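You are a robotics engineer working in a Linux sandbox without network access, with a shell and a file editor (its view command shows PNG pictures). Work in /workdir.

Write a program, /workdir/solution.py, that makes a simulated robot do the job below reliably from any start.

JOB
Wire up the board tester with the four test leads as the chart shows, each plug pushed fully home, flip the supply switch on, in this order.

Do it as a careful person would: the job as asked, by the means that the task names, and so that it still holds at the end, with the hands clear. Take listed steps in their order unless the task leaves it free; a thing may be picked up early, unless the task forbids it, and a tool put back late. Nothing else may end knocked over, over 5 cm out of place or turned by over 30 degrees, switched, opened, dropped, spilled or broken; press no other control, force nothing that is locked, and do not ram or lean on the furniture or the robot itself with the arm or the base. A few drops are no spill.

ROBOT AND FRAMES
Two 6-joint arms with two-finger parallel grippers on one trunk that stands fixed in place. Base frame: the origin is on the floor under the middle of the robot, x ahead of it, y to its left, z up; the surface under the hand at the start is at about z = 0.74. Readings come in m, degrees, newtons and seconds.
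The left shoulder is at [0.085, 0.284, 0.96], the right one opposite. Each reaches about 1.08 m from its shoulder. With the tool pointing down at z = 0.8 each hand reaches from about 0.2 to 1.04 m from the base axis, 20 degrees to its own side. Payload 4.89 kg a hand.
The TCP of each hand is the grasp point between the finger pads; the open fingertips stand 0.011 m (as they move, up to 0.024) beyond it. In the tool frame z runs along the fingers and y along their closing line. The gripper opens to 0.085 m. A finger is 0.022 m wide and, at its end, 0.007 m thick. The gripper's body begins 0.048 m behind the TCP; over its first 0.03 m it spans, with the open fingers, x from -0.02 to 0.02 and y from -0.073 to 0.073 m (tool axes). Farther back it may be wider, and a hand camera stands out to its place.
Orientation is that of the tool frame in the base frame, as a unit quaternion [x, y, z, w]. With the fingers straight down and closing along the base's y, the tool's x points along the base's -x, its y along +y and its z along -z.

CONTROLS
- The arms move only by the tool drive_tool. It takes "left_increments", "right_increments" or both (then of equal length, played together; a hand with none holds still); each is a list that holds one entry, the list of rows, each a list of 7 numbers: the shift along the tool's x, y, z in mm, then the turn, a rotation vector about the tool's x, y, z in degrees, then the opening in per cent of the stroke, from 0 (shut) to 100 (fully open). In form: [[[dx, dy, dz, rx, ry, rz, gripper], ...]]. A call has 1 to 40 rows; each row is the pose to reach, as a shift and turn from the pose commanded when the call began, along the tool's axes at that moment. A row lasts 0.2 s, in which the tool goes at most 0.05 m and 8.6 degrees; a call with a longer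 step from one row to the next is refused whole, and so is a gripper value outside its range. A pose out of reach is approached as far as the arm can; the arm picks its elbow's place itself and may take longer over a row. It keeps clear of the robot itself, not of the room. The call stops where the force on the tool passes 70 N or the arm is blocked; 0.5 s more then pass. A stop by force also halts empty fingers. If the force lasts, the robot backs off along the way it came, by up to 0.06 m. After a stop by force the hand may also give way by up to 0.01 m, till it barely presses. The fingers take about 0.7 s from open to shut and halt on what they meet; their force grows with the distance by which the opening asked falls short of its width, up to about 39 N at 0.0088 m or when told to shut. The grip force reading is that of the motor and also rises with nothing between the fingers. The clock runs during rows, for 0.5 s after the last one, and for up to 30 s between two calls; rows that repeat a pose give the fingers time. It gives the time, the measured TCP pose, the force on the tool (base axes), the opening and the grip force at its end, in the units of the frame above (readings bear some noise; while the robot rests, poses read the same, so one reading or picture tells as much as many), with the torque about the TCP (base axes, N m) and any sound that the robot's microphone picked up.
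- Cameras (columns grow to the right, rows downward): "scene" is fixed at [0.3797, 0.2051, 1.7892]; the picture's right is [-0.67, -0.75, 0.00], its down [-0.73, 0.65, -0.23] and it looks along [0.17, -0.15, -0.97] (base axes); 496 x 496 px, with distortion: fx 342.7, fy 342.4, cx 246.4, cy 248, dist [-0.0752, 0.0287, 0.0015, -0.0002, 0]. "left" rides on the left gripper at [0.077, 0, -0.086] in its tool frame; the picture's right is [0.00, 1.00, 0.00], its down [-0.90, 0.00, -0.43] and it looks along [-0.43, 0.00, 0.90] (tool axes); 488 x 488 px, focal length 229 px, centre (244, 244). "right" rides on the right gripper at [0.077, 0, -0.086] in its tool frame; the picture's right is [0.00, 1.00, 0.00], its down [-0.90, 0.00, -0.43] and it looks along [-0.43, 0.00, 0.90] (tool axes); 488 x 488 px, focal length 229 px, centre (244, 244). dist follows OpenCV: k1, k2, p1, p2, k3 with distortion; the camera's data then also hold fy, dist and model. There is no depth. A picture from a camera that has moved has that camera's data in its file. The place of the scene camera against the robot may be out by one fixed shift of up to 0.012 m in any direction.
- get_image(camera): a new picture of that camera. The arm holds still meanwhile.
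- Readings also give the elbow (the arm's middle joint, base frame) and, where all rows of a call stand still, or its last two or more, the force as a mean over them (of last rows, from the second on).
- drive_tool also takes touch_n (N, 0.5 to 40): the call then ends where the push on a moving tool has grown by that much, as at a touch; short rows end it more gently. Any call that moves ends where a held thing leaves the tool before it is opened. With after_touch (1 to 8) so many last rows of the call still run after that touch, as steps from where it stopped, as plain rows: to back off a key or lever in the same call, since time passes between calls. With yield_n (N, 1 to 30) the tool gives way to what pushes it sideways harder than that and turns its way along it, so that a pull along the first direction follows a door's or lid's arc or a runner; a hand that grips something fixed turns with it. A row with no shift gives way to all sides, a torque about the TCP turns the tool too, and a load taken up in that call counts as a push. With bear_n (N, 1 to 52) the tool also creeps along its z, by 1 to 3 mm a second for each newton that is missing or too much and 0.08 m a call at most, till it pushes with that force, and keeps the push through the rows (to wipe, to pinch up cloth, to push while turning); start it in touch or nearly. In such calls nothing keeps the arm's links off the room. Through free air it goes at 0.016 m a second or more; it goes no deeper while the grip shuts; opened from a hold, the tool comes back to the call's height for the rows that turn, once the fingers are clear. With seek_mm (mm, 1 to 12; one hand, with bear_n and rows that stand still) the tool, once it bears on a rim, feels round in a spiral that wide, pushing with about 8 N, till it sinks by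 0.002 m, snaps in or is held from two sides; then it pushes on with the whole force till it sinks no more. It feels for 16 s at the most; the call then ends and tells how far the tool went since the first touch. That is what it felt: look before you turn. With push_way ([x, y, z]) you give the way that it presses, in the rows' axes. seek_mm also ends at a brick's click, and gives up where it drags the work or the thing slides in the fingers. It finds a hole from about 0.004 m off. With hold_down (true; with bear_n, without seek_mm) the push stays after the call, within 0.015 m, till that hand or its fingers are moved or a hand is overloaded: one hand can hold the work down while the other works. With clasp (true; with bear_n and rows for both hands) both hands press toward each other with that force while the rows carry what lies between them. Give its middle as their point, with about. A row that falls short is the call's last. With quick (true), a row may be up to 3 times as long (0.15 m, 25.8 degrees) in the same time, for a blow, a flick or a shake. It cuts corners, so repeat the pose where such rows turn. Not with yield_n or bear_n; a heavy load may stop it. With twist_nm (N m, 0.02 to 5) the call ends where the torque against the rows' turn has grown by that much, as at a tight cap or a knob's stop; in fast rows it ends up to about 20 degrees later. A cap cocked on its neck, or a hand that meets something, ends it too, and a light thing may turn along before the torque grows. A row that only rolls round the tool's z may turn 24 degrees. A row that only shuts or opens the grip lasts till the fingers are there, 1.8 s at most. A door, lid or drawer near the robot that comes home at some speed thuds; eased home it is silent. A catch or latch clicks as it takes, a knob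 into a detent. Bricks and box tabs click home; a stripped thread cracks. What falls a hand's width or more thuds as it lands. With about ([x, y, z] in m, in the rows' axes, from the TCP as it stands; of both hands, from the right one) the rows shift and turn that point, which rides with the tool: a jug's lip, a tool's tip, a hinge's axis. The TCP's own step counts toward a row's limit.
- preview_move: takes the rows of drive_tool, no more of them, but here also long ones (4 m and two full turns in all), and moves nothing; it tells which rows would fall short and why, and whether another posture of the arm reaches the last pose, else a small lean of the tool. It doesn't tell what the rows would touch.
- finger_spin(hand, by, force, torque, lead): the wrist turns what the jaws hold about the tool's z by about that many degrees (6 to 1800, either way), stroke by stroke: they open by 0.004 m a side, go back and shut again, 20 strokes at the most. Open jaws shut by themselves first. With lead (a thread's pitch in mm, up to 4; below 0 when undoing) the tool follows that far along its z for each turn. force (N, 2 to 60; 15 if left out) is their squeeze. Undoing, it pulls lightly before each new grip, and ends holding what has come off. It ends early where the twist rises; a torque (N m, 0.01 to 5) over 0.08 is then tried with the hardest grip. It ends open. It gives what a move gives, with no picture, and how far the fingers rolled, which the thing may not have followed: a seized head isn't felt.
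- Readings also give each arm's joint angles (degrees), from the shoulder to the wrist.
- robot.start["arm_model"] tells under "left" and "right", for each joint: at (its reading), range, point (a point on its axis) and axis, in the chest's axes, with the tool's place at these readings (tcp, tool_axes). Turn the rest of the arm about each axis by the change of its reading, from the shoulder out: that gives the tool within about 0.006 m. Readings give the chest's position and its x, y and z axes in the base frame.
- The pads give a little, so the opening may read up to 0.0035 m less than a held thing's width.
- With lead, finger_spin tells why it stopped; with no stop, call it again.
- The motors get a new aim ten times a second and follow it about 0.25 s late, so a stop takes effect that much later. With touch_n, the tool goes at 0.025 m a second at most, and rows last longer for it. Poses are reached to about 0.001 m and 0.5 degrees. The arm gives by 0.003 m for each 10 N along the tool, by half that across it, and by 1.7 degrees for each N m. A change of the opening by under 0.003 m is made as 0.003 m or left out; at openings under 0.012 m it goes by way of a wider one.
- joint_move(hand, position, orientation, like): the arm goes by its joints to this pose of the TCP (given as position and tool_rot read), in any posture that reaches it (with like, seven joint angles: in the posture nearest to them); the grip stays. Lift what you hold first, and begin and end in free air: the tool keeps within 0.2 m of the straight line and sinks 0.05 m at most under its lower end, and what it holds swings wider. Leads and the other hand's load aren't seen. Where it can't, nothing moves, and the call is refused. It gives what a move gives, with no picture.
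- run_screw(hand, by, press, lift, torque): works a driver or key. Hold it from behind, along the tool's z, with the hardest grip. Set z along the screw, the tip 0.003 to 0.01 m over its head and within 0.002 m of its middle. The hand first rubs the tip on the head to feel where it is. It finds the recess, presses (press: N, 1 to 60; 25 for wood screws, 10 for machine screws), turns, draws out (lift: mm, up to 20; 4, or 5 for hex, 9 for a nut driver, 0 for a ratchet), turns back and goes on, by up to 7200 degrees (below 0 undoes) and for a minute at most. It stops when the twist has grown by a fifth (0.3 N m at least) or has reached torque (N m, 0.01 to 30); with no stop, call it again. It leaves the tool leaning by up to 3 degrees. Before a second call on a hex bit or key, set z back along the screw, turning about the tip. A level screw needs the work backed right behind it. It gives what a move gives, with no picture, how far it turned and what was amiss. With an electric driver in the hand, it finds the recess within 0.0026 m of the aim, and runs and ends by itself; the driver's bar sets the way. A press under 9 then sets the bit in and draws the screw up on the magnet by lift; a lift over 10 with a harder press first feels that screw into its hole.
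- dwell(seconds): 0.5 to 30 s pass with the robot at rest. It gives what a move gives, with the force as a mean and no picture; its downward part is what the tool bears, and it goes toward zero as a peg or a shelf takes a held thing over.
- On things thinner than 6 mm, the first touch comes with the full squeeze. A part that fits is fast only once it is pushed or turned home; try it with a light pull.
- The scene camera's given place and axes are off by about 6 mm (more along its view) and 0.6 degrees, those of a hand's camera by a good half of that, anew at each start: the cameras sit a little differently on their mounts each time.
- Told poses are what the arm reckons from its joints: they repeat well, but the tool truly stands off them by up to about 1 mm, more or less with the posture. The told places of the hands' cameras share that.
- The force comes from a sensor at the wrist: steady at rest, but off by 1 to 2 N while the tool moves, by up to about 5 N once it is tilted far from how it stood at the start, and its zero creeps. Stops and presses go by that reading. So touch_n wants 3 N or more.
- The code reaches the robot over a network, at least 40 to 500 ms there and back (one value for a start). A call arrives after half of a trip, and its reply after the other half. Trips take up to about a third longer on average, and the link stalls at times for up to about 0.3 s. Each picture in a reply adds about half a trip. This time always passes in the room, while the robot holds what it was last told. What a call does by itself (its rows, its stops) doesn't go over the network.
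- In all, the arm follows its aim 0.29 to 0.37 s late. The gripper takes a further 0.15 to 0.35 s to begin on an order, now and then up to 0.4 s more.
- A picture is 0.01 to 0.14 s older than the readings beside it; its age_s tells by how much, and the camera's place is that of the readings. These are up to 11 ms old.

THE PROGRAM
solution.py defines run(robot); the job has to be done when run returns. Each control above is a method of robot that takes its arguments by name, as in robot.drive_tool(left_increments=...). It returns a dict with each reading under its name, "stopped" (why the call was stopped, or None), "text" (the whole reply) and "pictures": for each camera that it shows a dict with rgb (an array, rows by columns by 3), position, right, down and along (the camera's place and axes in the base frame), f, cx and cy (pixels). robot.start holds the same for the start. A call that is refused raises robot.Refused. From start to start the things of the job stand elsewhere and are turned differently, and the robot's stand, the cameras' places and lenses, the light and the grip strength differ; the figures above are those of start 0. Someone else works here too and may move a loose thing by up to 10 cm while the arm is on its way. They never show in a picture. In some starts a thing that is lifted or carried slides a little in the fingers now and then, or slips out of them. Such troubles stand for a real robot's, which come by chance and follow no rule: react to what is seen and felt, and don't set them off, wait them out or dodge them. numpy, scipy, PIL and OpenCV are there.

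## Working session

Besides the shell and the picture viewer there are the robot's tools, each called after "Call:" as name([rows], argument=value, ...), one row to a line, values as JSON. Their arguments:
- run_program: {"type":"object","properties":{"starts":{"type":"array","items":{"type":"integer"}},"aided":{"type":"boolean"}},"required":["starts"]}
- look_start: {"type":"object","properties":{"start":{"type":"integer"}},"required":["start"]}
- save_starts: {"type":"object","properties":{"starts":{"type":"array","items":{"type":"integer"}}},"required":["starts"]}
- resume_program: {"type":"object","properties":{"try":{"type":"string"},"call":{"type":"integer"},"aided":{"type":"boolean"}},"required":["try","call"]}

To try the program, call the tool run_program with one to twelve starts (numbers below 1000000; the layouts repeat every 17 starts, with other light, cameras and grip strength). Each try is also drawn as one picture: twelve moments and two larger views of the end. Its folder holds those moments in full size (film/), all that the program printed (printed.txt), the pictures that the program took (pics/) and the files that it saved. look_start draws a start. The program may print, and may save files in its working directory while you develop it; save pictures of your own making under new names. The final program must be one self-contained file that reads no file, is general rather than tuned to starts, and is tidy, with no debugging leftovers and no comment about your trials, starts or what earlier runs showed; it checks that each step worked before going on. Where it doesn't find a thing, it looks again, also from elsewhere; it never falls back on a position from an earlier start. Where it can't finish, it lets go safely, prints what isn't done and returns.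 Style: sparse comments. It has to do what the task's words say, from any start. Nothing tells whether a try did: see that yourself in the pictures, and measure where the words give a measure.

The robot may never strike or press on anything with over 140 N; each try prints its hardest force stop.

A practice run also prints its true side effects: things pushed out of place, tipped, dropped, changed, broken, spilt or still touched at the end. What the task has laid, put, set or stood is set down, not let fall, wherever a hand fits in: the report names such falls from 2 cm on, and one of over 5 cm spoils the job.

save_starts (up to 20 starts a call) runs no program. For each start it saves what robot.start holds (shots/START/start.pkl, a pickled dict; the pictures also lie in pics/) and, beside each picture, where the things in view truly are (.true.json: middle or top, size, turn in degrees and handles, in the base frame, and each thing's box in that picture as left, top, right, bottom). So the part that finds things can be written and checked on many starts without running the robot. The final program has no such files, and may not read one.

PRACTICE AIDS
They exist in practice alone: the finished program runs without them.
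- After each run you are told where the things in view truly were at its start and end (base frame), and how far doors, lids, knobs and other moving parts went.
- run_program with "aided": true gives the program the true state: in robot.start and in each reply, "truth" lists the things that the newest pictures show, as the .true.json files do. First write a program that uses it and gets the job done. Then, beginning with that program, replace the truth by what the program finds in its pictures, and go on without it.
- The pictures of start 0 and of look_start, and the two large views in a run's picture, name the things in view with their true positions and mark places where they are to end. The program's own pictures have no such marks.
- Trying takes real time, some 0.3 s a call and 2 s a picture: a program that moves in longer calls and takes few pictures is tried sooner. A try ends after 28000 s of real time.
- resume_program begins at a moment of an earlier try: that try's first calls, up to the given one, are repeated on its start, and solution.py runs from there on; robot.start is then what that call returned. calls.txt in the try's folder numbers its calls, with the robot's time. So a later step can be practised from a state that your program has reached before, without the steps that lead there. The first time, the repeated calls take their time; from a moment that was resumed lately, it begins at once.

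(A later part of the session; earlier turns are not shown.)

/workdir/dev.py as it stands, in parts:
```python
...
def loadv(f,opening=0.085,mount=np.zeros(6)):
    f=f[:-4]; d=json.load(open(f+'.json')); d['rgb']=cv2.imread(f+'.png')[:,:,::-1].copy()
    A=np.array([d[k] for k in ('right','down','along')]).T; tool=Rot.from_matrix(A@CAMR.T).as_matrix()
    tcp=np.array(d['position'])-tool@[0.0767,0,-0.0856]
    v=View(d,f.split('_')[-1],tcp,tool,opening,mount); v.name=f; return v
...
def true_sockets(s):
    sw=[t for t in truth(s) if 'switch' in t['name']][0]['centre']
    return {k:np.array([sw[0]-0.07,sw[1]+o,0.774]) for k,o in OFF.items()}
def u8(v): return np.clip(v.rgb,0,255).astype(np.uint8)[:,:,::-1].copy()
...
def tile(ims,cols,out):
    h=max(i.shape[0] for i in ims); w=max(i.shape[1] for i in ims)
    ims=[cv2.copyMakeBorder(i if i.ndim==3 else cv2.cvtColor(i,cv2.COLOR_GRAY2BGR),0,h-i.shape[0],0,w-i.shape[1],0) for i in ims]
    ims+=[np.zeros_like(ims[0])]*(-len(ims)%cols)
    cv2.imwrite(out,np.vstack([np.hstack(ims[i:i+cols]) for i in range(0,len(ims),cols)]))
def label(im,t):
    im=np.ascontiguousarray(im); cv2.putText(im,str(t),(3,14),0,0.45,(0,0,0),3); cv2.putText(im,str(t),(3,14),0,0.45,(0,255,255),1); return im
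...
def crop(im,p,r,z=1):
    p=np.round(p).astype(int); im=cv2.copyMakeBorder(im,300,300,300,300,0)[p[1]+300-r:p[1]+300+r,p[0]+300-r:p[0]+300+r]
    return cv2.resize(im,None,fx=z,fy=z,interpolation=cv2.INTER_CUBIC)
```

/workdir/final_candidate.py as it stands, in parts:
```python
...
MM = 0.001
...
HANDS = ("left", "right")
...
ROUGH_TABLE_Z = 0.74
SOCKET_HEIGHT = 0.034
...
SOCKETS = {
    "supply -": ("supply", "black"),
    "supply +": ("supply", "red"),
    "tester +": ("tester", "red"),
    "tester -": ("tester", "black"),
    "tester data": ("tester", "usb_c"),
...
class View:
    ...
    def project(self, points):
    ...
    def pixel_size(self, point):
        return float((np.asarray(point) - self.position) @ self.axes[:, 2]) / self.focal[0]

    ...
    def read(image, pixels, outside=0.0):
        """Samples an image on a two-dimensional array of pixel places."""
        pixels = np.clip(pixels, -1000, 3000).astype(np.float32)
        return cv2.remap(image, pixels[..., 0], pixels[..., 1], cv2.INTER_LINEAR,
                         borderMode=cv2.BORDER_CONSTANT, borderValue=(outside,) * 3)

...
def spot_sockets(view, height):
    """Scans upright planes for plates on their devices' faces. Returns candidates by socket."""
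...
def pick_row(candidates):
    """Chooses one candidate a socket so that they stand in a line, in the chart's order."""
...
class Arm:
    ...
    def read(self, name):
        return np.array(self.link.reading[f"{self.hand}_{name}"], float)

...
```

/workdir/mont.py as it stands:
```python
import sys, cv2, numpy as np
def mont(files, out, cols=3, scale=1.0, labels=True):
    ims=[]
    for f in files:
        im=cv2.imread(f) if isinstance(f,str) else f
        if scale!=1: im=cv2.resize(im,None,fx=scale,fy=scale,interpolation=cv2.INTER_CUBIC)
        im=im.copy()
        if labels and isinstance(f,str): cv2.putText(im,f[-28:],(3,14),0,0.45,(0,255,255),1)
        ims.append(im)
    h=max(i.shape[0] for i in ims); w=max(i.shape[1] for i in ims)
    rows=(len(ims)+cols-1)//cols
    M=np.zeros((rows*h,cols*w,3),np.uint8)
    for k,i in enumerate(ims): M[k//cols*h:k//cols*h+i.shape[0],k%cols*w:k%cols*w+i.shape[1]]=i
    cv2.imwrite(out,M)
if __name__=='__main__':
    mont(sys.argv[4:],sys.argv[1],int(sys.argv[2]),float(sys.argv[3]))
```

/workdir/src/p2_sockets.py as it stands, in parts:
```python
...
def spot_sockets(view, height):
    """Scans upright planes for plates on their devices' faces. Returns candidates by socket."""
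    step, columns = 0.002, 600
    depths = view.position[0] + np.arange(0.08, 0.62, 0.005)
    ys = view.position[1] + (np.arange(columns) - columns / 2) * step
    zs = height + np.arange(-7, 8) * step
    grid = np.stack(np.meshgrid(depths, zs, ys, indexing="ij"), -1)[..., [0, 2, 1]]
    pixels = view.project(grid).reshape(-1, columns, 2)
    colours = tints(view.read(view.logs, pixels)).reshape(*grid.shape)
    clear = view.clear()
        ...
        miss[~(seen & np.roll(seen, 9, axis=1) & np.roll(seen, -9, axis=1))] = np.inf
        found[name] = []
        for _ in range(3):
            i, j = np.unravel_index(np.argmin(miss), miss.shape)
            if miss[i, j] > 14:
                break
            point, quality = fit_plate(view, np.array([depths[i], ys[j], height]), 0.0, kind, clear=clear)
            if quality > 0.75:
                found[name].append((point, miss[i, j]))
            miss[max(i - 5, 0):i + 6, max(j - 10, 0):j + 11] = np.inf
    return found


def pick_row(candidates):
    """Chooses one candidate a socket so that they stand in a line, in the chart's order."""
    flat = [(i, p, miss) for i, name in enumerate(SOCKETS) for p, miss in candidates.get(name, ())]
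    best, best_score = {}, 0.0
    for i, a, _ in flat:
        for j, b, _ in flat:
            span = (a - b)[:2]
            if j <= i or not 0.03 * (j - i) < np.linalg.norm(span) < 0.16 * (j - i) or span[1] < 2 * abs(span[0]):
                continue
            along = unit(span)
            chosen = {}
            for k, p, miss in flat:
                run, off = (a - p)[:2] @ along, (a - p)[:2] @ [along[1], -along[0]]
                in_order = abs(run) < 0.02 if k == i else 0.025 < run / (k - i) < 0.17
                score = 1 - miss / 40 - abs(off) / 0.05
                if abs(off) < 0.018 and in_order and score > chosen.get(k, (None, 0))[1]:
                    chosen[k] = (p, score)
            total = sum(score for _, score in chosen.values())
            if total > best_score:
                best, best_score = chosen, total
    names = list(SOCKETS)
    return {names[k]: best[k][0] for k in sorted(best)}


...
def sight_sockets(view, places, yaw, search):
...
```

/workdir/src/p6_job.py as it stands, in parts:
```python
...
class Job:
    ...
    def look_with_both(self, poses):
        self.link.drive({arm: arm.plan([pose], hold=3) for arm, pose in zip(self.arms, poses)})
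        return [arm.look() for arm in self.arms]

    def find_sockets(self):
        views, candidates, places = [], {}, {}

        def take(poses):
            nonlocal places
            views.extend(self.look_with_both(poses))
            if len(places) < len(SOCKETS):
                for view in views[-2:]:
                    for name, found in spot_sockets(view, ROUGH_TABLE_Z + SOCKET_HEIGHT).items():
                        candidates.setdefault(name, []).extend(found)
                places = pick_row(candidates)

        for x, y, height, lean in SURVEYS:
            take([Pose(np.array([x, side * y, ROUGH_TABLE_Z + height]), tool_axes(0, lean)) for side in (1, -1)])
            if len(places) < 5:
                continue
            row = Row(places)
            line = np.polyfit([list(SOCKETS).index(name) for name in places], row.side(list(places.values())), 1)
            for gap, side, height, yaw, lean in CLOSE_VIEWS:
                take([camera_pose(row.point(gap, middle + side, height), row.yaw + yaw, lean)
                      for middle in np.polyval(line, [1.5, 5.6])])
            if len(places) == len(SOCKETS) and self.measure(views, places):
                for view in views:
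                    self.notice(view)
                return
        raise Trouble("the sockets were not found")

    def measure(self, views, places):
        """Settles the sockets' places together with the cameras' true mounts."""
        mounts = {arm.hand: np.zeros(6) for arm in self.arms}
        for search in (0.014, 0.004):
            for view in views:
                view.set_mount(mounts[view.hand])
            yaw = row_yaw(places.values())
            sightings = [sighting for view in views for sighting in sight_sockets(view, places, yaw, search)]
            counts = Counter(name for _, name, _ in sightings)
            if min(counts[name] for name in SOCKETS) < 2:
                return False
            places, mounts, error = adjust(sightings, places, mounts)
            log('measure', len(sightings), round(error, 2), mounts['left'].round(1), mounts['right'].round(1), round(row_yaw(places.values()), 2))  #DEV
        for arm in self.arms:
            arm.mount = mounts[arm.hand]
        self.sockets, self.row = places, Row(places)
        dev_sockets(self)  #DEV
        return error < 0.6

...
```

Call:
run_program(starts=[2006,2007,2008,2009,2010,2011,2012,2013,2014,2015,2016,2017])

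```text
start 2006: the program ran to its end; ended at 520 s after 255 calls; force stops 0; side effects: none; picture: runs/015_start2006/film.png
truly, at the start (base frame, m): black test lead middle [0.48, 0.367, 0.742]; black test plug middle [0.616, 0.357, 0.745], turned -116.0 degrees; black test plug middle [0.573, 0.267, 0.745], turned -116.0 degrees; red test lead middle [0.549, 0.055, 0.743]; red test plug middle [0.621, 0.171, 0.745], turned -54.0 degrees; red test plug middle [0.681, 0.091, 0.745], turned -53.0 degrees; white test lead middle [0.516, 0.02, 0.743]; white test plug middle [0.65, 0.011, 0.745], turned -113.0 degrees; white test plug middle [0.605, -0.078, 0.744], turned -116.0 degrees; yellow test lead middle [0.385, -0.225, 0.737]; yellow test plug middle [0.513, -0.186, 0.745], turned -95.0 degrees; yellow test plug middle [0.503, -0.286, 0.745], turned -95.0 degrees; supply switch middle [0.786, 0.297, 0.817], slid to 0.0 (shut 0.0, open 0.014); reject tray middle [0.656, 0.65, 0.751], turned -90.0 degrees
truly, at the end (base frame, m): black test lead middle [0.585, 0.172, 0.756]; black test plug middle [0.703, 0.28, 0.774], turned -90.0 degrees; black test plug middle [0.703, 0.067, 0.774], turned -90.0 degrees; red test lead middle [0.588, 0.14, 0.755]; red test plug middle [0.703, 0.232, 0.774], turned -90.0 degrees; red test plug middle [0.703, 0.115, 0.774], turned -90.0 degrees; white test lead middle [0.601, -0.02, 0.758]; white test plug middle [0.701, -0.008, 0.774], turned -91.0 degrees; white test plug middle [0.7, -0.137, 0.774], turned -90.0 degrees; yellow test lead middle [0.58, -0.274, 0.756]; yellow test plug middle [0.702, -0.345, 0.774], turned -90.0 degrees; supply switch middle [0.786, 0.283, 0.817], slid to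 0.014 (shut 0.0, open 0.014); reject tray middle [0.656, 0.65, 0.751], turned -90.0 degrees
truly, parts that move: supply switch slides from 0 (shut) to 14 (open) mm: 0 at the start, 0 to 14 on the way, 14 at the end
All leads are in and the supply is on.

start 2007: the program ran to its end; ended at 533 s after 269 calls; force stops 0; side effects: none; picture: runs/015_start2007/film.png
truly, at the start (base frame, m): black test lead middle [0.649, 0.363, 0.742]; black test plug middle [0.782, 0.395, 0.745], turned -98.0 degrees; black test plug middle [0.768, 0.296, 0.745], turned -98.0 degrees; red test lead middle [0.686, 0.054, 0.744]; red test plug middle [0.771, 0.162, 0.745], turned -58.0 degrees; red test plug middle [0.821, 0.076, 0.745], turned -57.0 degrees; white test lead middle [0.62, -0.062, 0.744]; white test plug middle [0.744, -0.056, 0.744], turned -122.0 degrees; white test plug middle [0.722, -0.156, 0.744], turned -103.0 degrees; yellow test lead middle [0.694, -0.167, 0.742]; yellow test plug middle [0.823, -0.132, 0.745], turned -97.0 degrees; yellow test plug middle [0.812, -0.232, 0.745], turned -99.0 degrees; supply switch middle [0.936, 0.297, 0.817], slid to 0.0 (shut 0.0, open 0.014)
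truly, at the end (base frame, m): black test lead middle [0.749, 0.142, 0.763]; black test plug middle [0.853, 0.28, 0.774], turned -90.0 degrees; black test plug middle [0.853, 0.067, 0.774], turned -90.0 degrees; red test lead middle [0.744, 0.132, 0.754]; red test plug middle [0.853, 0.232, 0.774], turned -90.0 degrees; red test plug middle [0.853, 0.115, 0.774], turned -90.0 degrees; white test lead middle [0.745, -0.028, 0.757]; white test plug middle [0.851, -0.008, 0.774], turned -91.0 degrees; white test plug middle [0.85, -0.137, 0.775], turned -90.0 degrees; yellow test lead middle [0.731, -0.273, 0.754]; yellow test plug middle [0.852, -0.213, 0.774], turned -90.0 degrees; yellow test plug middle [0.852, -0.345, 0.774], turned -90.0 degrees; supply switch middle [0.936, 0.283, 0.817], slid to 0.014 (shut 0.0, open 0.014)
truly, parts that move: supply switch slides from 0 (shut) to 14 (open) mm: 0 at the start, 0 to 14 on the way, 14 at the end
All leads are in and the supply is on.

start 2008: the program ran to its end; ended at 470 s after 248 calls; force stops 0; side effects: none; picture: runs/015_start2008/film.png
truly, at the start (base frame, m): black test lead middle [0.65, 0.33, 0.742]; black test plug middle [0.788, 0.343, 0.745], turned -108.0 degrees; black test plug middle [0.757, 0.248, 0.745], turned -109.0 degrees; red test lead middle [0.699, 0.293, 0.743]; red test plug middle [0.836, 0.285, 0.745], turned -115.0 degrees; red test plug middle [0.794, 0.195, 0.745], turned -115.0 degrees; white test lead middle [0.604, -0.076, 0.742]; white test plug middle [0.67, 0.04, 0.744], turned -51.0 degrees; white test plug middle [0.732, -0.038, 0.744], turned -51.0 degrees; yellow test lead middle [0.628, -0.254, 0.742]; yellow test plug middle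 [0.743, -0.186, 0.745], turned -81.0 degrees; yellow test plug middle [0.759, -0.285, 0.745], turned -81.0 degrees; supply switch middle [0.936, 0.297, 0.817], slid to 0.0 (shut 0.0, open 0.014)
truly, at the end (base frame, m): black test lead middle [0.735, 0.171, 0.755]; black test plug middle [0.853, 0.28, 0.774], turned -90.0 degrees; black test plug middle [0.853, 0.067, 0.774], turned -90.0 degrees; red test lead middle [0.728, 0.168, 0.755]; red test plug middle [0.853, 0.232, 0.774], turned -90.0 degrees; red test plug middle [0.853, 0.115, 0.774], turned -90.0 degrees; white test lead middle [0.73, -0.077, 0.755]; white test plug middle [0.851, -0.008, 0.773], turned -90.0 degrees; white test plug middle [0.85, -0.137, 0.774], turned -90.0 degrees; yellow test lead middle [0.73, -0.284, 0.755]; yellow test plug middle [0.852, -0.213, 0.774], turned -90.0 degrees; yellow test plug middle [0.852, -0.345, 0.774], turned -90.0 degrees; supply switch middle [0.936, 0.283, 0.817], slid to 0.014 (shut 0.0, open 0.014)
truly, parts that move: supply switch slides from 0 (shut) to 14 (open) mm: 0 at the start, 0 to 14 on the way, 14 at the end
All leads are in and the supply is on.

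start 2009: the program ran to its end; ended at 476 s after 259 calls; force stops 0; side effects: none; picture: runs/015_start2009/film.png
truly, at the start (base frame, m): black test lead middle [0.491, 0.309, 0.742]; black test plug middle [0.616, 0.364, 0.745], turned -88.0 degrees; black test plug middle [0.62, 0.264, 0.745], turned -88.0 degrees; red test lead middle [0.554, 0.155, 0.742]; red test plug middle [0.689, 0.131, 0.745], turned -122.0 degrees; red test plug middle [0.636, 0.046, 0.745], turned -122.0 degrees; white test lead middle [0.476, -0.148, 0.742]; white test plug middle [0.581, -0.066, 0.744], turned -74.0 degrees; white test plug middle [0.608, -0.162, 0.744], turned -74.0 degrees; yellow test lead middle [0.461, -0.318, 0.742]; yellow test plug middle [0.575, -0.248, 0.745], turned -80.0 degrees; yellow test plug middle [0.592, -0.347, 0.745], turned -80.0 degrees; supply switch middle [0.786, 0.247, 0.817], slid to 0.0 (shut 0.0, open 0.014)
truly, at the end (base frame, m): black test lead middle [0.584, 0.122, 0.757]; black test plug middle [0.703, 0.23, 0.774], turned -90.0 degrees; black test plug middle [0.703, 0.017, 0.774], turned -90.0 degrees; red test lead middle [0.578, 0.125, 0.754]; red test plug middle [0.703, 0.182, 0.774], turned -90.0 degrees; red test plug middle [0.703, 0.065, 0.774], turned -90.0 degrees; white test lead middle [0.58, -0.118, 0.756]; white test plug middle [0.701, -0.058, 0.774], turned -90.0 degrees; yellow test lead middle [0.58, -0.325, 0.755]; yellow test plug middle [0.702, -0.263, 0.774], turned -90.0 degrees; yellow test plug middle [0.702, -0.395, 0.774], turned -90.0 degrees; supply switch middle [0.786, 0.233, 0.817], slid to 0.014 (shut 0.0, open 0.014); reject tray middle [0.656, 0.6, 0.751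], turned -90.0 degrees
truly, parts that move: supply switch slides from 0 (shut) to 14 (open) mm: 0 at the start, 0 to 14 on the way, 14 at the end
All leads are in and the supply is on.

start 2010: the program ran to its end; ended at 429 s after 245 calls; force stops 0; side effects: none; picture: runs/015_start2010/film.png
truly, at the start (base frame, m): black test lead middle [0.574, 0.374, 0.742]; black test plug middle [0.71, 0.378, 0.745], turned -110.0 degrees; black test plug middle [0.676, 0.284, 0.745], turned -110.0 degrees; red test lead middle [0.661, 0.215, 0.742]; red test plug middle [0.796, 0.191, 0.745], turned -122.0 degrees; red test plug middle [0.743, 0.106, 0.745], turned -122.0 degrees; white test lead middle [0.609, -0.067, 0.742]; white test plug middle [0.739, -0.039, 0.744], turned -99.0 degrees; white test plug middle [0.722, -0.137, 0.744], turned -99.0 degrees; yellow test lead middle [0.588, -0.257, 0.742]; yellow test plug middle [0.72, -0.232, 0.745], turned -101.0 degrees; yellow test plug middle [0.701, -0.33, 0.745], turned -101.0 degrees; supply switch middle [0.886, 0.297, 0.817], slid to 0.0 (shut 0.0, open 0.014)
truly, at the end (base frame, m): black test lead middle [0.684, 0.175, 0.757]; black test plug middle [0.803, 0.28, 0.774], turned -90.0 degrees; black test plug middle [0.803, 0.067, 0.774], turned -90.0 degrees; red test lead middle [0.678, 0.169, 0.754]; red test plug middle [0.802, 0.232, 0.774], turned -90.0 degrees; red test plug middle [0.803, 0.115, 0.774], turned -90.0 degrees; white test lead middle [0.68, -0.077, 0.756]; white test plug middle [0.801, -0.008, 0.774], turned -90.0 degrees; white test plug middle [0.8, -0.137, 0.774], turned -90.0 degrees; yellow test lead middle [0.68, -0.275, 0.755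]; yellow test plug middle [0.802, -0.213, 0.774], turned -90.0 degrees; yellow test plug middle [0.802, -0.345, 0.774], turned -90.0 degrees; supply switch middle [0.886, 0.283, 0.817], slid to 0.014 (shut 0.0, open 0.014)
truly, parts that move: supply switch slides from 0 (shut) to 14 (open) mm: 0 at the start, 0 to 14 on the way, 14 at the end
All leads are in and the supply is on.

start 2011: the program ran to its end; ended at 481 s after 249 calls; force stops 0; side effects: none; picture: runs/015_start2011/film.png
truly, at the start (base frame, m): black test lead middle [0.53, 0.28, 0.742]; black test plug middle [0.666, 0.297, 0.745], turned -104.0 degrees; black test plug middle [0.641, 0.2, 0.745], turned -104.0 degrees; red test lead middle [0.484, 0.041, 0.742]; red test plug middle [0.571, 0.147, 0.745], turned -61.0 degrees; red test plug middle [0.619, 0.059, 0.745], turned -61.0 degrees; white test lead middle [0.479, -0.11, 0.742]; white test plug middle [0.557, -0.002, 0.744], turned -58.0 degrees; white test plug middle [0.61, -0.087, 0.744], turned -58.0 degrees; yellow test lead middle [0.427, -0.31, 0.742]; yellow test plug middle [0.521, -0.215, 0.745], turned -67.0 degrees; yellow test plug middle [0.561, -0.306, 0.745], turned -67.0 degrees; supply switch middle [0.786, 0.247, 0.817], slid to 0.0 (shut 0.0, open 0.014); reject tray middle [0.656, 0.6, 0.751], turned -90.0 degrees
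truly, at the end (base frame, m): black test lead middle [0.584, 0.124, 0.757]; black test plug middle [0.703, 0.23, 0.774], turned -90.0 degrees; black test plug middle [0.703, 0.017, 0.774], turned -90.0 degrees; red test lead middle [0.579, 0.114, 0.754]; red test plug middle [0.703, 0.182, 0.774], turned -90.0 degrees; red test plug middle [0.703, 0.065, 0.774], turned -90.0 degrees; white test lead middle [0.58, -0.126, 0.756]; white test plug middle [0.701, -0.058, 0.774], turned -90.0 degrees; white test plug middle [0.7, -0.187, 0.774], turned -90.0 degrees; yellow test lead middle [0.58, -0.325, 0.755]; yellow test plug middle [0.702, -0.263, 0.774], turned -90.0 degrees; yellow test plug middle [0.702, -0.395, 0.774], turned -90.0 degrees; supply switch middle [0.786, 0.233, 0.817], slid to 0.014 (shut 0.0, open 0.014); reject tray middle [0.656, 0.6, 0.751], turned -90.0 degrees
truly, parts that move: supply switch slides from 0 (shut) to 14 (open) mm: 0 at the start, 0 to 14 on the way, 14 at the end
All leads are in and the supply is on.

start 2012: the program ran to its end; ended at 687 s after 338 calls; force stops 0; side effects: none; picture: runs/015_start2012/film.png
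truly, at the start (base frame, m): black test lead middle [0.594, 0.141, 0.743]; black test plug middle [0.706, 0.218, 0.745], turned -77.0 degrees; black test plug middle [0.729, 0.121, 0.745], turned -74.0 degrees; red test lead middle [0.7, 0.079, 0.742]; red test plug middle [0.81, 0.159, 0.745], turned -77.0 degrees; red test plug middle [0.836, 0.062, 0.745], turned -76.0 degrees; white test lead middle [0.635, -0.175, 0.742]; white test plug middle [0.701, -0.06, 0.744], turned -52.0 degrees; white test plug middle [0.762, -0.139, 0.744], turned -52.0 degrees; yellow test lead middle [0.594, -0.316, 0.742]; yellow test plug middle [0.727, -0.301, 0.745], turned -106.0 degrees; yellow test plug middle [0.699, -0.398, 0.745], turned -106.0 degrees; supply switch middle [0.936, 0.197, 0.817], slid to 0.0 (shut 0.0, open 0.014)
truly, at the end (base frame, m): black test lead middle [0.735, 0.072, 0.757]; black test plug middle [0.853, 0.18, 0.774], turned -90.0 degrees; black test plug middle [0.853, -0.033, 0.774], turned -90.0 degrees; red test lead middle [0.729, 0.068, 0.754]; red test plug middle [0.853, 0.132, 0.774], turned -90.0 degrees; red test plug middle [0.853, 0.015, 0.774], turned -90.0 degrees; white test lead middle [0.73, -0.176, 0.756]; white test plug middle [0.85, -0.237, 0.774], turned -90.0 degrees; yellow test lead middle [0.73, -0.383, 0.756]; yellow test plug middle [0.852, -0.313, 0.774], turned -90.0 degrees; yellow test plug middle [0.852, -0.445, 0.774], turned -90.0 degrees; supply switch middle [0.936, 0.183, 0.817], slid to 0.014 (shut 0.0, open 0.014)
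truly, parts that move: supply switch slides from 0 (shut) to 14 (open) mm: 0 at the start, 0 to 14 on the way, 14 at the end
All leads are in and the supply is on.

start 2013: the program ran to its end; ended at 450 s after 241 calls; force stops 0; side effects: none; picture: runs/015_start2013/film.png
truly, at the start (base frame, m): black test lead middle [0.588, 0.249, 0.742]; black test plug middle [0.721, 0.28, 0.745], turned -98.0 degrees; black test plug middle [0.707, 0.181, 0.745], turned -98.0 degrees; red test lead middle [0.63, 0.055, 0.742]; red test plug middle [0.744, 0.131, 0.745], turned -78.0 degrees; red test plug middle [0.765, 0.033, 0.745], turned -78.0 degrees; white test lead middle [0.645, -0.125, 0.742]; white test plug middle [0.735, -0.027, 0.744], turned -64.0 degrees; white test plug middle [0.778, -0.117, 0.744], turned -64.0 degrees; yellow test lead middle [0.641, -0.335, 0.742]; yellow test plug middle [0.727, -0.233, 0.745], turned -62.0 degrees; yellow test plug middle [0.774, -0.321, 0.745], turned -62.0 degrees; supply switch middle [0.886, 0.247, 0.817], slid to 0.0 (shut 0.0, open 0.014)
truly, at the end (base frame, m): black test lead middle [0.684, 0.124, 0.757]; black test plug middle [0.803, 0.23, 0.774], turned -90.0 degrees; black test plug middle [0.803, 0.017, 0.774], turned -90.0 degrees; red test lead middle [0.679, 0.113, 0.754]; red test plug middle [0.803, 0.182, 0.774], turned -90.0 degrees; red test plug middle [0.803, 0.065, 0.774], turned -90.0 degrees; white test lead middle [0.68, -0.117, 0.756]; white test plug middle [0.801, -0.058, 0.774], turned -90.0 degrees; white test plug middle [0.8, -0.187, 0.774], turned -90.0 degrees; yellow test lead middle [0.68, -0.325, 0.755]; yellow test plug middle [0.802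, -0.263, 0.774], turned -90.0 degrees; yellow test plug middle [0.802, -0.395, 0.774], turned -90.0 degrees; supply switch middle [0.886, 0.233, 0.817], slid to 0.014 (shut 0.0, open 0.014)
truly, parts that move: supply switch slides from 0 (shut) to 14 (open) mm: 0 at the start, 0 to 14 on the way, 14 at the end
All leads are in and the supply is on.

start 2014: the program ran to its end; ended at 538 s after 255 calls; force stops 0; side effects: none; picture: runs/015_start2014/film.png
truly, at the start (base frame, m): black test lead middle [0.53, 0.251, 0.742]; black test plug middle [0.638, 0.335, 0.745], turned -74.0 degrees; black test plug middle [0.666, 0.239, 0.745], turned -74.0 degrees; red test lead middle [0.489, 0.073, 0.743]; red test plug middle [0.607, 0.143, 0.745], turned -81.0 degrees; red test plug middle [0.622, 0.038, 0.745], turned -84.0 degrees; white test lead middle [0.442, -0.025, 0.743]; white test plug middle [0.561, -0.013, 0.744], turned -112.0 degrees; white test plug middle [0.558, -0.11, 0.744], turned -108.0 degrees; yellow test lead middle [0.458, -0.366, 0.742]; yellow test plug middle [0.56, -0.278, 0.745], turned -71.0 degrees; yellow test plug middle [0.592, -0.373, 0.745], turned -71.0 degrees; supply switch middle [0.786, 0.247, 0.817], slid to 0.0 (shut 0.0, open 0.014)
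truly, at the end (base frame, m): black test lead middle [0.597, 0.093, 0.755]; black test plug middle [0.703, 0.23, 0.774], turned -90.0 degrees; black test plug middle [0.703, 0.017, 0.774], turned -90.0 degrees; red test lead middle [0.597, 0.076, 0.755]; red test plug middle [0.703, 0.182, 0.774], turned -90.0 degrees; red test plug middle [0.703, 0.065, 0.774], turned -90.0 degrees; white test lead middle [0.592, -0.085, 0.756]; white test plug middle [0.701, -0.058, 0.775], turned -90.0 degrees; white test plug middle [0.7, -0.187, 0.774], turned -90.0 degrees; yellow test lead middle [0.58, -0.325, 0.755]; yellow test plug middle [0.702, -0.263, 0.774], turned -90.0 degrees; yellow test plug middle [0.702, -0.395, 0.774], turned -90.0 degrees; supply switch middle [0.786, 0.233, 0.817], slid to 0.014 (shut 0.0, open 0.014); reject tray middle [0.656, 0.6, 0.751], turned -90.0 degrees
truly, parts that move: supply switch slides from 0 (shut) to 14 (open) mm: 0 at the start, 0 to 14 on the way, 14 at the end
All leads are in and the supply is on.

start 2015: the program ran to its end; ended at 440 s after 239 calls; force stops 0; side effects: none; picture: runs/015_start2015/film.png
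truly, at the start (base frame, m): black test lead middle [0.524, 0.341, 0.742]; black test plug middle [0.63, 0.427, 0.745], turned -73.0 degrees; black test plug middle [0.66, 0.331, 0.745], turned -73.0 degrees; red test lead middle [0.463, 0.186, 0.742]; red test plug middle [0.587, 0.244, 0.745], turned -87.0 degrees; red test plug middle [0.593, 0.144, 0.745], turned -87.0 degrees; white test lead middle [0.534, 0.011, 0.742]; white test plug middle [0.666, 0.021, 0.744], turned -107.0 degrees; white test plug middle [0.636, -0.074, 0.744], turned -107.0 degrees; yellow test lead middle [0.486, -0.259, 0.742]; yellow test plug middle [0.617, -0.231, 0.745], turned -100.0 degrees; yellow test plug middle [0.6, -0.329, 0.745], turned -100.0 degrees; supply switch middle [0.786, 0.297, 0.817], slid to 0.0 (shut 0.0, open 0.014)
truly, at the end (base frame, m): black test lead middle [0.623, 0.135, 0.766]; black test plug middle [0.703, 0.28, 0.774], turned -90.0 degrees; black test plug middle [0.703, 0.067, 0.774], turned -90.0 degrees; red test lead middle [0.578, 0.169, 0.755]; red test plug middle [0.703, 0.232, 0.774], turned -90.0 degrees; red test plug middle [0.703, 0.115, 0.774], turned -90.0 degrees; white test lead middle [0.58, -0.067, 0.756]; white test plug middle [0.701, -0.008, 0.774], turned -90.0 degrees; white test plug middle [0.7, -0.137, 0.774], turned -90.0 degrees; yellow test lead middle [0.58, -0.275, 0.756]; yellow test plug middle [0.702, -0.213, 0.774], turned -90.0 degrees; yellow test plug middle [0.702, -0.345, 0.774], turned -90.0 degrees; supply switch middle [0.786, 0.283, 0.817], slid to 0.014 (shut 0.0, open 0.014); reject tray middle [0.656, 0.65, 0.751], turned -90.0 degrees
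truly, parts that move: supply switch slides from 0 (shut) to 14 (open) mm: 0 at the start, 0 to 14 on the way, 14 at the end
All leads are in and the supply is on.

start 2016: the program ran to its end; ended at 476 s after 250 calls; force stops 0; side effects: none; picture: runs/015_start2016/film.png
truly, at the start (base frame, m): black test lead middle [0.533, 0.352, 0.742]; black test plug middle [0.667, 0.327, 0.745], turned -122.0 degrees; black test plug middle [0.614, 0.242, 0.745], turned -122.0 degrees; red test lead middle [0.469, 0.141, 0.742]; red test plug middle [0.599, 0.183, 0.745], turned -93.0 degrees; red test plug middle [0.593, 0.083, 0.745], turned -93.0 degrees; white test lead middle [0.525, -0.197, 0.742]; white test plug middle [0.629, -0.114, 0.744], turned -73.0 degrees; white test plug middle [0.657, -0.21, 0.744], turned -73.0 degrees; yellow test lead middle [0.52, -0.366, 0.742]; yellow test plug middle [0.625, -0.283, 0.745], turned -74.0 degrees; yellow test plug middle [0.653, -0.379, 0.745], turned -74.0 degrees; supply switch middle [0.786, 0.247, 0.817], slid to 0.0 (shut 0.0, open 0.014); reject tray middle [0.656, 0.6, 0.751], turned -90.0 degrees
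truly, at the end (base frame, m): black test lead middle [0.584, 0.123, 0.757]; black test plug middle [0.703, 0.23, 0.774], turned -90.0 degrees; black test plug middle [0.703, 0.017, 0.774], turned -90.0 degrees; red test lead middle [0.579, 0.133, 0.754]; red test plug middle [0.703, 0.182, 0.774], turned -90.0 degrees; red test plug middle [0.703, 0.065, 0.774], turned -90.0 degrees; white test lead middle [0.58, -0.117, 0.756]; white test plug middle [0.701, -0.058, 0.774], turned -90.0 degrees; white test plug middle [0.7, -0.187, 0.774], turned -90.0 degrees; yellow test lead middle [0.58, -0.324, 0.755]; yellow test plug middle [0.702, -0.263, 0.774], turned -90.0 degrees; yellow test plug middle [0.702, -0.395, 0.774], turned -90.0 degrees; supply switch middle [0.786, 0.233, 0.817], slid to 0.014 (shut 0.0, open 0.014); reject tray middle [0.656, 0.6, 0.751], turned -90.0 degrees
truly, parts that move: supply switch slides from 0 (shut) to 14 (open) mm: 0 at the start, 0 to 14 on the way, 14 at the end
All leads are in and the supply is on.

start 2017: the program ran to its end; ended at 475 s after 268 calls; force stops 0; side effects: none; picture: runs/015_start2017/film.png
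truly, at the start (base frame, m): black test lead middle [0.573, 0.157, 0.743]; black test plug middle [0.7, 0.216, 0.745], turned -84.0 degrees; black test plug middle [0.699, 0.127, 0.746], turned -81.0 degrees; red test lead middle [0.634, 0.061, 0.742]; red test plug middle [0.771, 0.06, 0.745], turned -112.0 degrees; red test plug middle [0.734, -0.033, 0.745], turned -112.0 degrees; white test lead middle [0.568, -0.187, 0.742]; white test plug middle [0.692, -0.138, 0.744], turned -90.0 degrees; white test plug middle [0.69, -0.238, 0.744], turned -90.0 degrees; yellow test lead middle [0.67, -0.355, 0.742]; yellow test plug middle [0.802, -0.377, 0.745], turned -121.0 degrees; yellow test plug middle [0.75, -0.462, 0.745], turned -121.0 degrees; supply switch middle [0.886, 0.197, 0.817], slid to 0.0 (shut 0.0, open 0.014)
truly, at the end (base frame, m): black test lead middle [0.685, 0.074, 0.755]; black test plug middle [0.803, 0.18, 0.774], turned -90.0 degrees; black test plug middle [0.803, -0.033, 0.774], turned -90.0 degrees; red test lead middle [0.686, 0.042, 0.763]; red test plug middle [0.803, 0.132, 0.774], turned -90.0 degrees; red test plug middle [0.803, 0.015, 0.774], turned -90.0 degrees; white test lead middle [0.68, -0.167, 0.756]; white test plug middle [0.801, -0.108, 0.774], turned -90.0 degrees; white test plug middle [0.8, -0.237, 0.774], turned -90.0 degrees; yellow test lead middle [0.68, -0.375, 0.755]; yellow test plug middle [0.802, -0.313, 0.774], turned -90.0 degrees; yellow test plug middle [0.802, -0.445, 0.774], turned -90.0 degrees; supply switch middle [0.886, 0.183, 0.817], slid to 0.014 (shut 0.0, open 0.014); reject tray middle [0.756, 0.55, 0.751], turned -90.0 degrees
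truly, parts that move: supply switch slides from 0 (shut) to 14 (open) mm: 0 at the start, 0 to 14 on the way, 14 at the end
All leads are in and the supply is on.
```

```bash
cd /workdir && md5sum solution.py final_candidate.py; for s in 2006 2009 2012; do ls runs/015_start$s/pics/*.png | wc -l; done; cat > t_fin.py <<'E'
from dev import *
import sys
def pics(s,run): return sorted(glob.glob(f'runs/{run}_start{s}/pics/*t.png'))
def seat_view(s,run,name):
    S=true_sockets(s)[name]; c=S-[0.018,0,0]; best=None
    for f in pics(s,run)[-14:]:
        v=loadv(f); d=np.linalg.norm((v.tcp-c)[:2])
        if best is None or d<best[0]: best=(d,v)
    v=best[1]
    return label(crop(u8(v),v.project(c),55,2.2),f'{s} {name}')
if __name__=='__main__':
    ims=[seat_view(2006,'015','reader 12 V'),seat_view(2009,'015','reader data'),seat_view(2012,'015','tester data')]
    tile(ims,3,'v/a.png')
    for f in pics(2012,'015')[14:-10]:
        v=loadv(f); print(f.split('/')[-1][:-4],v.tcp.round(2),end=' | ')
E
python3 t_fin.py
```

```text
01c4617d2bea5d5e6f1901b0ecd41649  solution.py
01c4617d2bea5d5e6f1901b0ecd41649  final_candidate.py
52
50
77
024_left [0.5  0.15 0.98] | 025_right [ 0.5  -0.15  0.98] | 027_left [0.82 0.08 0.88] | 029_right [ 0.82 -0.29  0.88] | 031_left [0.82 0.05 0.87] | 032_right [ 0.83 -0.32  0.88] | 035_left [0.82 0.11 0.88] | 036_right [ 0.83 -0.26  0.88] | 038_left [0.84 0.08 0.87] | 039_right [ 0.85 -0.29  0.87] | 042_left [0.75 0.08 0.92] | 043_right [ 0.76 -0.29  0.92] | 046_left [0.66 0.3  1.04] | 047_right [ 0.66 -0.3   1.04] | 049_left [0.82 0.08 0.88] | 050_right [ 0.82 -0.29  0.88] | 053_left [0.82 0.05 0.87] | 054_right [ 0.83 -0.32  0.88] | 057_left [0.82 0.11 0.88] | 058_right [ 0.83 -0.26  0.88] | 060_left [0.84 0.08 0.87] | 061_right [ 0.85 -0.29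  0.87] | 064_left [0.75 0.08 0.92] | 065_right [ 0.76 -0.29  0.92] | 069_left [0.83 0.06 0.83] | 076_left [0.83 0.06 0.76] | 079_left [0.78 0.01 0.79] | 098_left [0.81 0.16 0.83] | 104_left [0.8  0.16 0.76] | 107_left [0.78 0.13 0.79] | 128_left [0.7  0.22 0.83] | 134_left [0.7  0.21 0.76] | 137_left [0.78 0.18 0.79] | 156_right [ 0.76 -0.14  0.84] | 162_right [ 0.76 -0.14  0.77] | 164_right [ 0.79 -0.24  0.79] | 182_right [ 0.7  -0.06  0.84] | 188_right [ 0.7  -0.06  0.77] | 190_right [ 0.8  -0.11  0.8 ] | 209_right [ 0.7  -0.4   0.84] | 214_right [ 0.7  -0.4   0.77] | 217_right [ 0.8  -0.45  0.8 ] | 234_right [ 0.73 -0.3   0.84] | 236_right [ 0.73 -0.3   0.84] | 241_right [ 0.73 -0.3   0.77] | 244_right [ 0.79 -0.31  0.8 ] | 266_right [0.73 0.12 0.83] | 269_right [0.73 0.12 0.84] | 281_right [0.73 0.12 0.84] | 283_right [0.66 0.09 0.84] | 288_right [0.65 0.1  0.77] | 290_right [ 0.77 -0.03  0.8 ] | 
```

View /workdir/v/a.png

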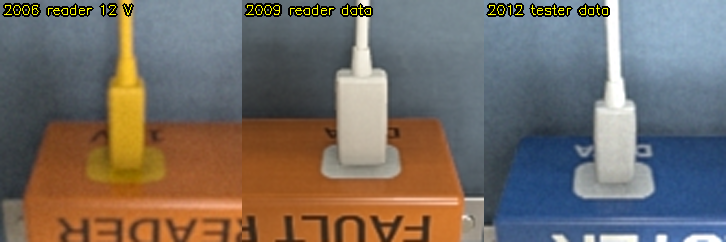

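```bash
cd /workdir && cat > t_survey.py <<'E'
from dev import *
import sys
run,s=sys.argv[1],int(sys.argv[2])
T=true_sockets(s); F=sorted(glob.glob(f'runs/{run}_start{s}/pics/*t.png'))[2:38]
cand={}
for i,f in enumerate(F):
    v=loadv(f); fd=spot_sockets(v,0.774); out=[]
    for k,l in fd.items():
        cand.setdefault(k,[]).extend(l)
        for p,m in l: out.append(f"{list(SOCKETS).index(k)}{'' if np.linalg.norm(p-T[k])<0.02 else 'X'}:{m:.0f}")
    if i%2: 
        P=pick_row(cand); print(i,' '.join(prev),'|',' '.join(out),'->',len(P),[k for k in SOCKETS if k not in P],[k for k in P if np.linalg.norm(P[k]-T[k])>0.015])
        if len(P)==8 and i>=11: break
    prev=out
E
python3 t_survey.py 015 2012; python3 - <<'E'
from dev import *
F=sorted(glob.glob('runs/015_start2012/pics/*t.png'))[2:]
tile([label(u8(loadv(F[i])),i) for i in (0,1,2,3)],4,'v/a.png')
E
```

```text
1 0:6 1:1 2:3 3:4 4:1 | 0:1 1:1 2:3 3:3 4:0 5:0 6:1 7X:1 -> 8 [] ['block 12 V']
3 0:1 1:1 1X:11 2:0 3:0 | 4:0 5:0 6:0 7:0 -> 8 [] []
5 1:1 2:1 3:1 | 3:8 4:1 5:1 6:0 7:1 -> 8 [] []
7 0:1 1:0 4:1 5:4 | 5:1 6:1 -> 8 [] []
9 0:1 1:0 1X:11 2:1 3:1 4:1 | 4:1 5:1 6:0 -> 8 [] []
11 1:0 2:2 4:0 | 3:2 4:0 5:1 6:0 -> 8 [] []
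```

View /workdir/v/a.png

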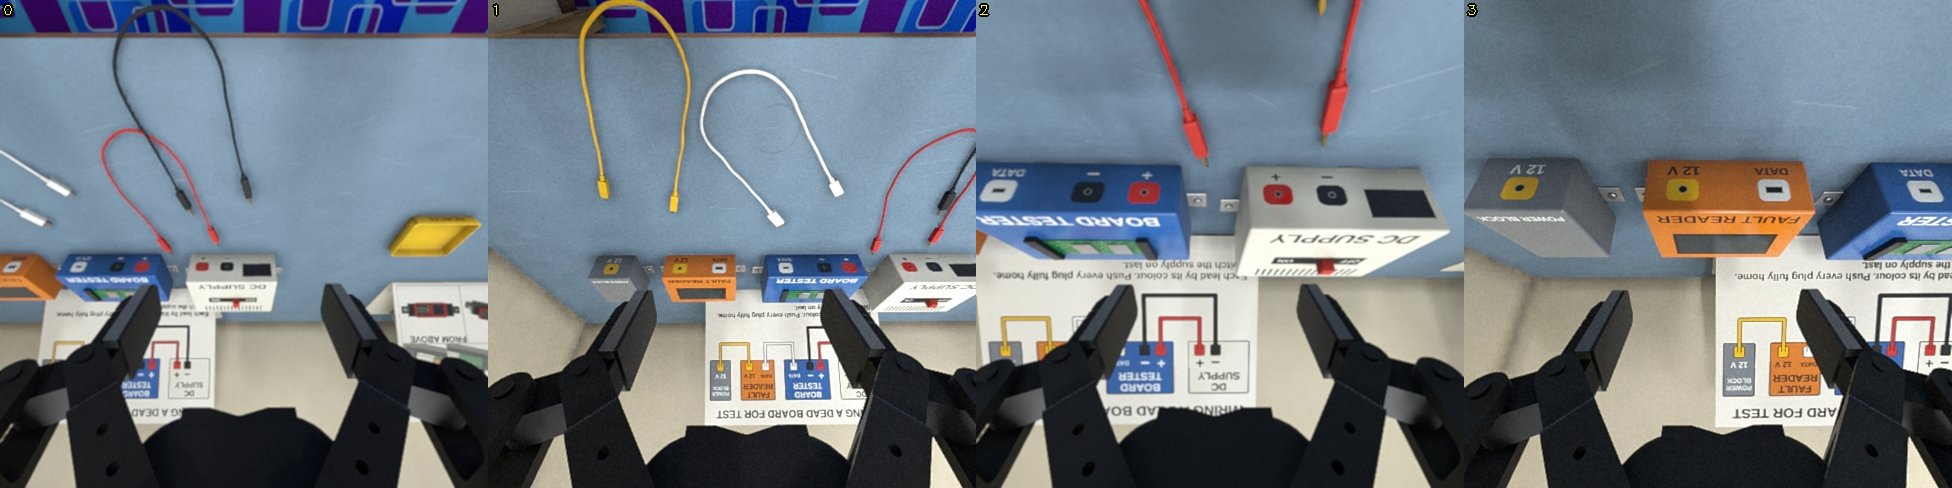

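```bash
cd /workdir && cp -r src src_015 && python3 - <<'E'
def edit(p,*pairs):
    s=open(p).read()
    for a,b in pairs:
        assert s.count(a)==1,(s.count(a),a)
        s=s.replace(a,b)
    open(p,'w').write(s)
edit('src/p2_sockets.py',
('''    """Scans upright planes for plates on their devices' faces. Returns candidates by socket."""''',
 '''    """Scans upright planes for plates on their devices' faces. Returns places by socket, each with its doubt."""'''),
("found[name].append((point, miss[i, j]))","found[name].append((point, miss[i, j] + 6 * view.pixel_size(point) / MM))"),
('''    flat = [(i, p, miss) for i, name in enumerate(SOCKETS) for p, miss in candidates.get(name, ())]
''','''    flat = [(i, p, doubt) for i, name in enumerate(SOCKETS)
            for p, doubt in sorted(candidates.get(name, ()), key=lambda candidate: candidate[1])[:5]]
'''),
("            for k, p, miss in flat:","            for k, p, doubt in flat:"),
("score = 1 - miss / 40 - abs(off) / 0.05","score = 1 - doubt / 40 - abs(off) / 0.05"))
edit('src/p6_job.py',
('''        views, candidates, places = [], {}, {}

        def take(poses):
            nonlocal places
            views.extend(self.look_with_both(poses))
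            if len(places) < len(SOCKETS):
                for view in views[-2:]:
                    for name, found in spot_sockets(view, ROUGH_TABLE_Z + SOCKET_HEIGHT).items():
                        candidates.setdefault(name, []).extend(found)
                places = pick_row(candidates)
''','''        views, candidates = [], {}

        def take(poses):
            for view in self.look_with_both(poses):
                views.append(view)
                for name, found in spot_sockets(view, ROUGH_TABLE_Z + SOCKET_HEIGHT).items():
                    candidates.setdefault(name, []).extend(found)
'''),
('''            if len(places) < 5:
''','''            places = pick_row(candidates)
            if len(places) < 5:
'''),
('''            if len(places) == len(SOCKETS) and self.measure''','''            places = pick_row(candidates)
            if len(places) == len(SOCKETS) and self.measure'''))
E
cat > t_survey2.py <<'E'
from dev import *
import sys,time,types
from multiprocessing import Pool
def dev_sockets(j): pass
Job.measure.__globals__['dev_sockets']=dev_sockets
def one(d):
    s=int(d.split('start')[1]); T=true_sockets(s); F=sorted(glob.glob(d+'/pics/*t.png'))[2:14]
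    cand={}; V=[]; t=time.process_time(); far=None
    for i,f in enumerate(F):
        v=loadv(f); V.append(v)
        for k,l in spot_sockets(v,0.774).items(): cand.setdefault(k,[]).extend(l)
        if i==1: P=pick_row(cand); far=(len(P),max(np.linalg.norm(P[k]-T[k]) for k in P)*1000)
    P=pick_row(cand); e=max(np.linalg.norm(P[k]-T[k]) for k in P)*1000
    j=types.SimpleNamespace(arms=[types.SimpleNamespace(hand=h) for h in HANDS])
    ok=len(P)==8 and Job.measure(j,V,P)
    e2=max(np.linalg.norm(j.sockets[k]-T[k]) for k in T)*1000 if ok else -1
    cnt=min(Counter(n for v in V for _,n,_ in sight_sockets(v,j.sockets,0,0.004)).values()) if ok else 0
    return s,far[0],round(far[1]),len(P),round(e),bool(ok),round(e2,1),cnt,round(time.process_time()-t)
if __name__=='__main__':
    cv2.setNumThreads(1)
    R=Pool(os.cpu_count()).map(one,sorted(sum([glob.glob(f'runs/{a}*') for a in sys.argv[1:]],[])))
    A=np.array(R,float); print(len(R),'ok',A[:,5].sum())
    for i,n in ((1,'far n'),(2,'far err'),(4,'near err'),(6,'final err'),(7,'min sightings'),(8,'cpu')): print(n,np.percentile(A[:,i],[0,10,50,90,100]))
    print([r for r in R if not r[5] or r[4]>9 or r[7]<3])
E
OMP_NUM_THREADS=1 OPENBLAS_NUM_THREADS=1 timeout 560 python3 t_survey2.py 010 011 013 014 015
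```

```text
56 ok 55.0
far n [7. 8. 8. 8. 8.]
far err [ 4.  6.  9. 13. 22.]
near err [ 4.  5.  7. 11. 15.]
final err [-1.    1.9   2.35  3.1   4.  ]
min sightings [0. 3. 4. 4. 5.]
cpu [10. 12. 13. 13. 14.]
[(25, 8, 9, 8, 10, True, np.float64(2.5), 3, 13), (26, 8, 10, 8, 11, True, np.float64(2.6), 3, 12), (36, 7, 14, 8, 10, True, np.float64(3.1), 3, 13), (37, 8, 9, 8, 15, False, -1, 0, 10), (42, 8, 11, 8, 11, True, np.float64(2.3), 4, 13), (57, 8, 14, 8, 12, True, np.float64(2.5), 4, 12), (64, 8, 15, 8, 10, True, np.float64(1.7), 4, 13), (1004, 8, 13, 8, 12, True, np.float64(1.9), 3, 13), (1016, 8, 13, 8, 13, True, np.float64(3.3), 4, 12), (2009, 8, 9, 8, 11, True, np.float64(2.1), 3, 14), (2012, 8, 22, 8, 10, True, np.float64(2.4), 5, 13)]
```

```bash
cd /workdir && python3 - <<'E'
def edit(p,*pairs):
    s=open(p).read()
    for a,b in pairs:
        assert s.count(a)==1,(s.count(a),a)
        s=s.replace(a,b)
    open(p,'w').write(s)
edit('src/p2_sockets.py',
("                found[name].append((point, miss[i, j] + 6 * view.pixel_size(point) / MM))",
 "                slant = np.linalg.norm((point - view.position)[:2]) / (view.position[2] - height)\n"
 "                found[name].append((point, miss[i, j] + 6 * min(slant, 2)))"))
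edit('src/p6_job.py',
("        for search in (0.014, 0.004):","        for search, least in ((0.016, 0), (0.01, 1), (0.004, 2)):"),
("            if min(counts[name] for name in SOCKETS) < 2:","            if len(counts) < 5 or min(counts[name] for name in SOCKETS) < least:"))
E
OMP_NUM_THREADS=1 OPENBLAS_NUM_THREADS=1 timeout 570 python3 t_survey2.py 007 010 011 013 014 015
```

```text
64 ok 64.0
far n [7. 8. 8. 8. 8.]
far err [ 4.   5.   8.5 13.  22. ]
near err [ 3.  5.  7. 10. 14.]
final err [1.5  1.83 2.3  3.1  4.1 ]
min sightings [3. 3. 4. 4. 5.]
cpu [12. 12. 13. 13. 14.]
[(13, 8, 13, 8, 10, True, np.float64(1.9), 3, 13), (15, 8, 8, 8, 14, True, np.float64(2.3), 4, 13), (26, 8, 10, 8, 10, True, np.float64(2.6), 3, 13), (36, 7, 14, 8, 10, True, np.float64(3.1), 3, 13), (57, 8, 14, 8, 10, True, np.float64(2.7), 4, 12), (66, 8, 11, 8, 11, True, np.float64(3.1), 3, 12), (1004, 8, 13, 8, 10, True, np.float64(1.9), 3, 13), (1016, 8, 12, 8, 14, True, np.float64(3.3), 4, 12), (2007, 8, 10, 8, 11, True, np.float64(2.3), 4, 12), (2008, 7, 5, 8, 10, True, np.float64(2.1), 3, 12), (2009, 8, 9, 8, 11, True, np.float64(2.1), 3, 12), (2015, 8, 11, 8, 10, True, np.float64(3.1), 4, 12)]
```

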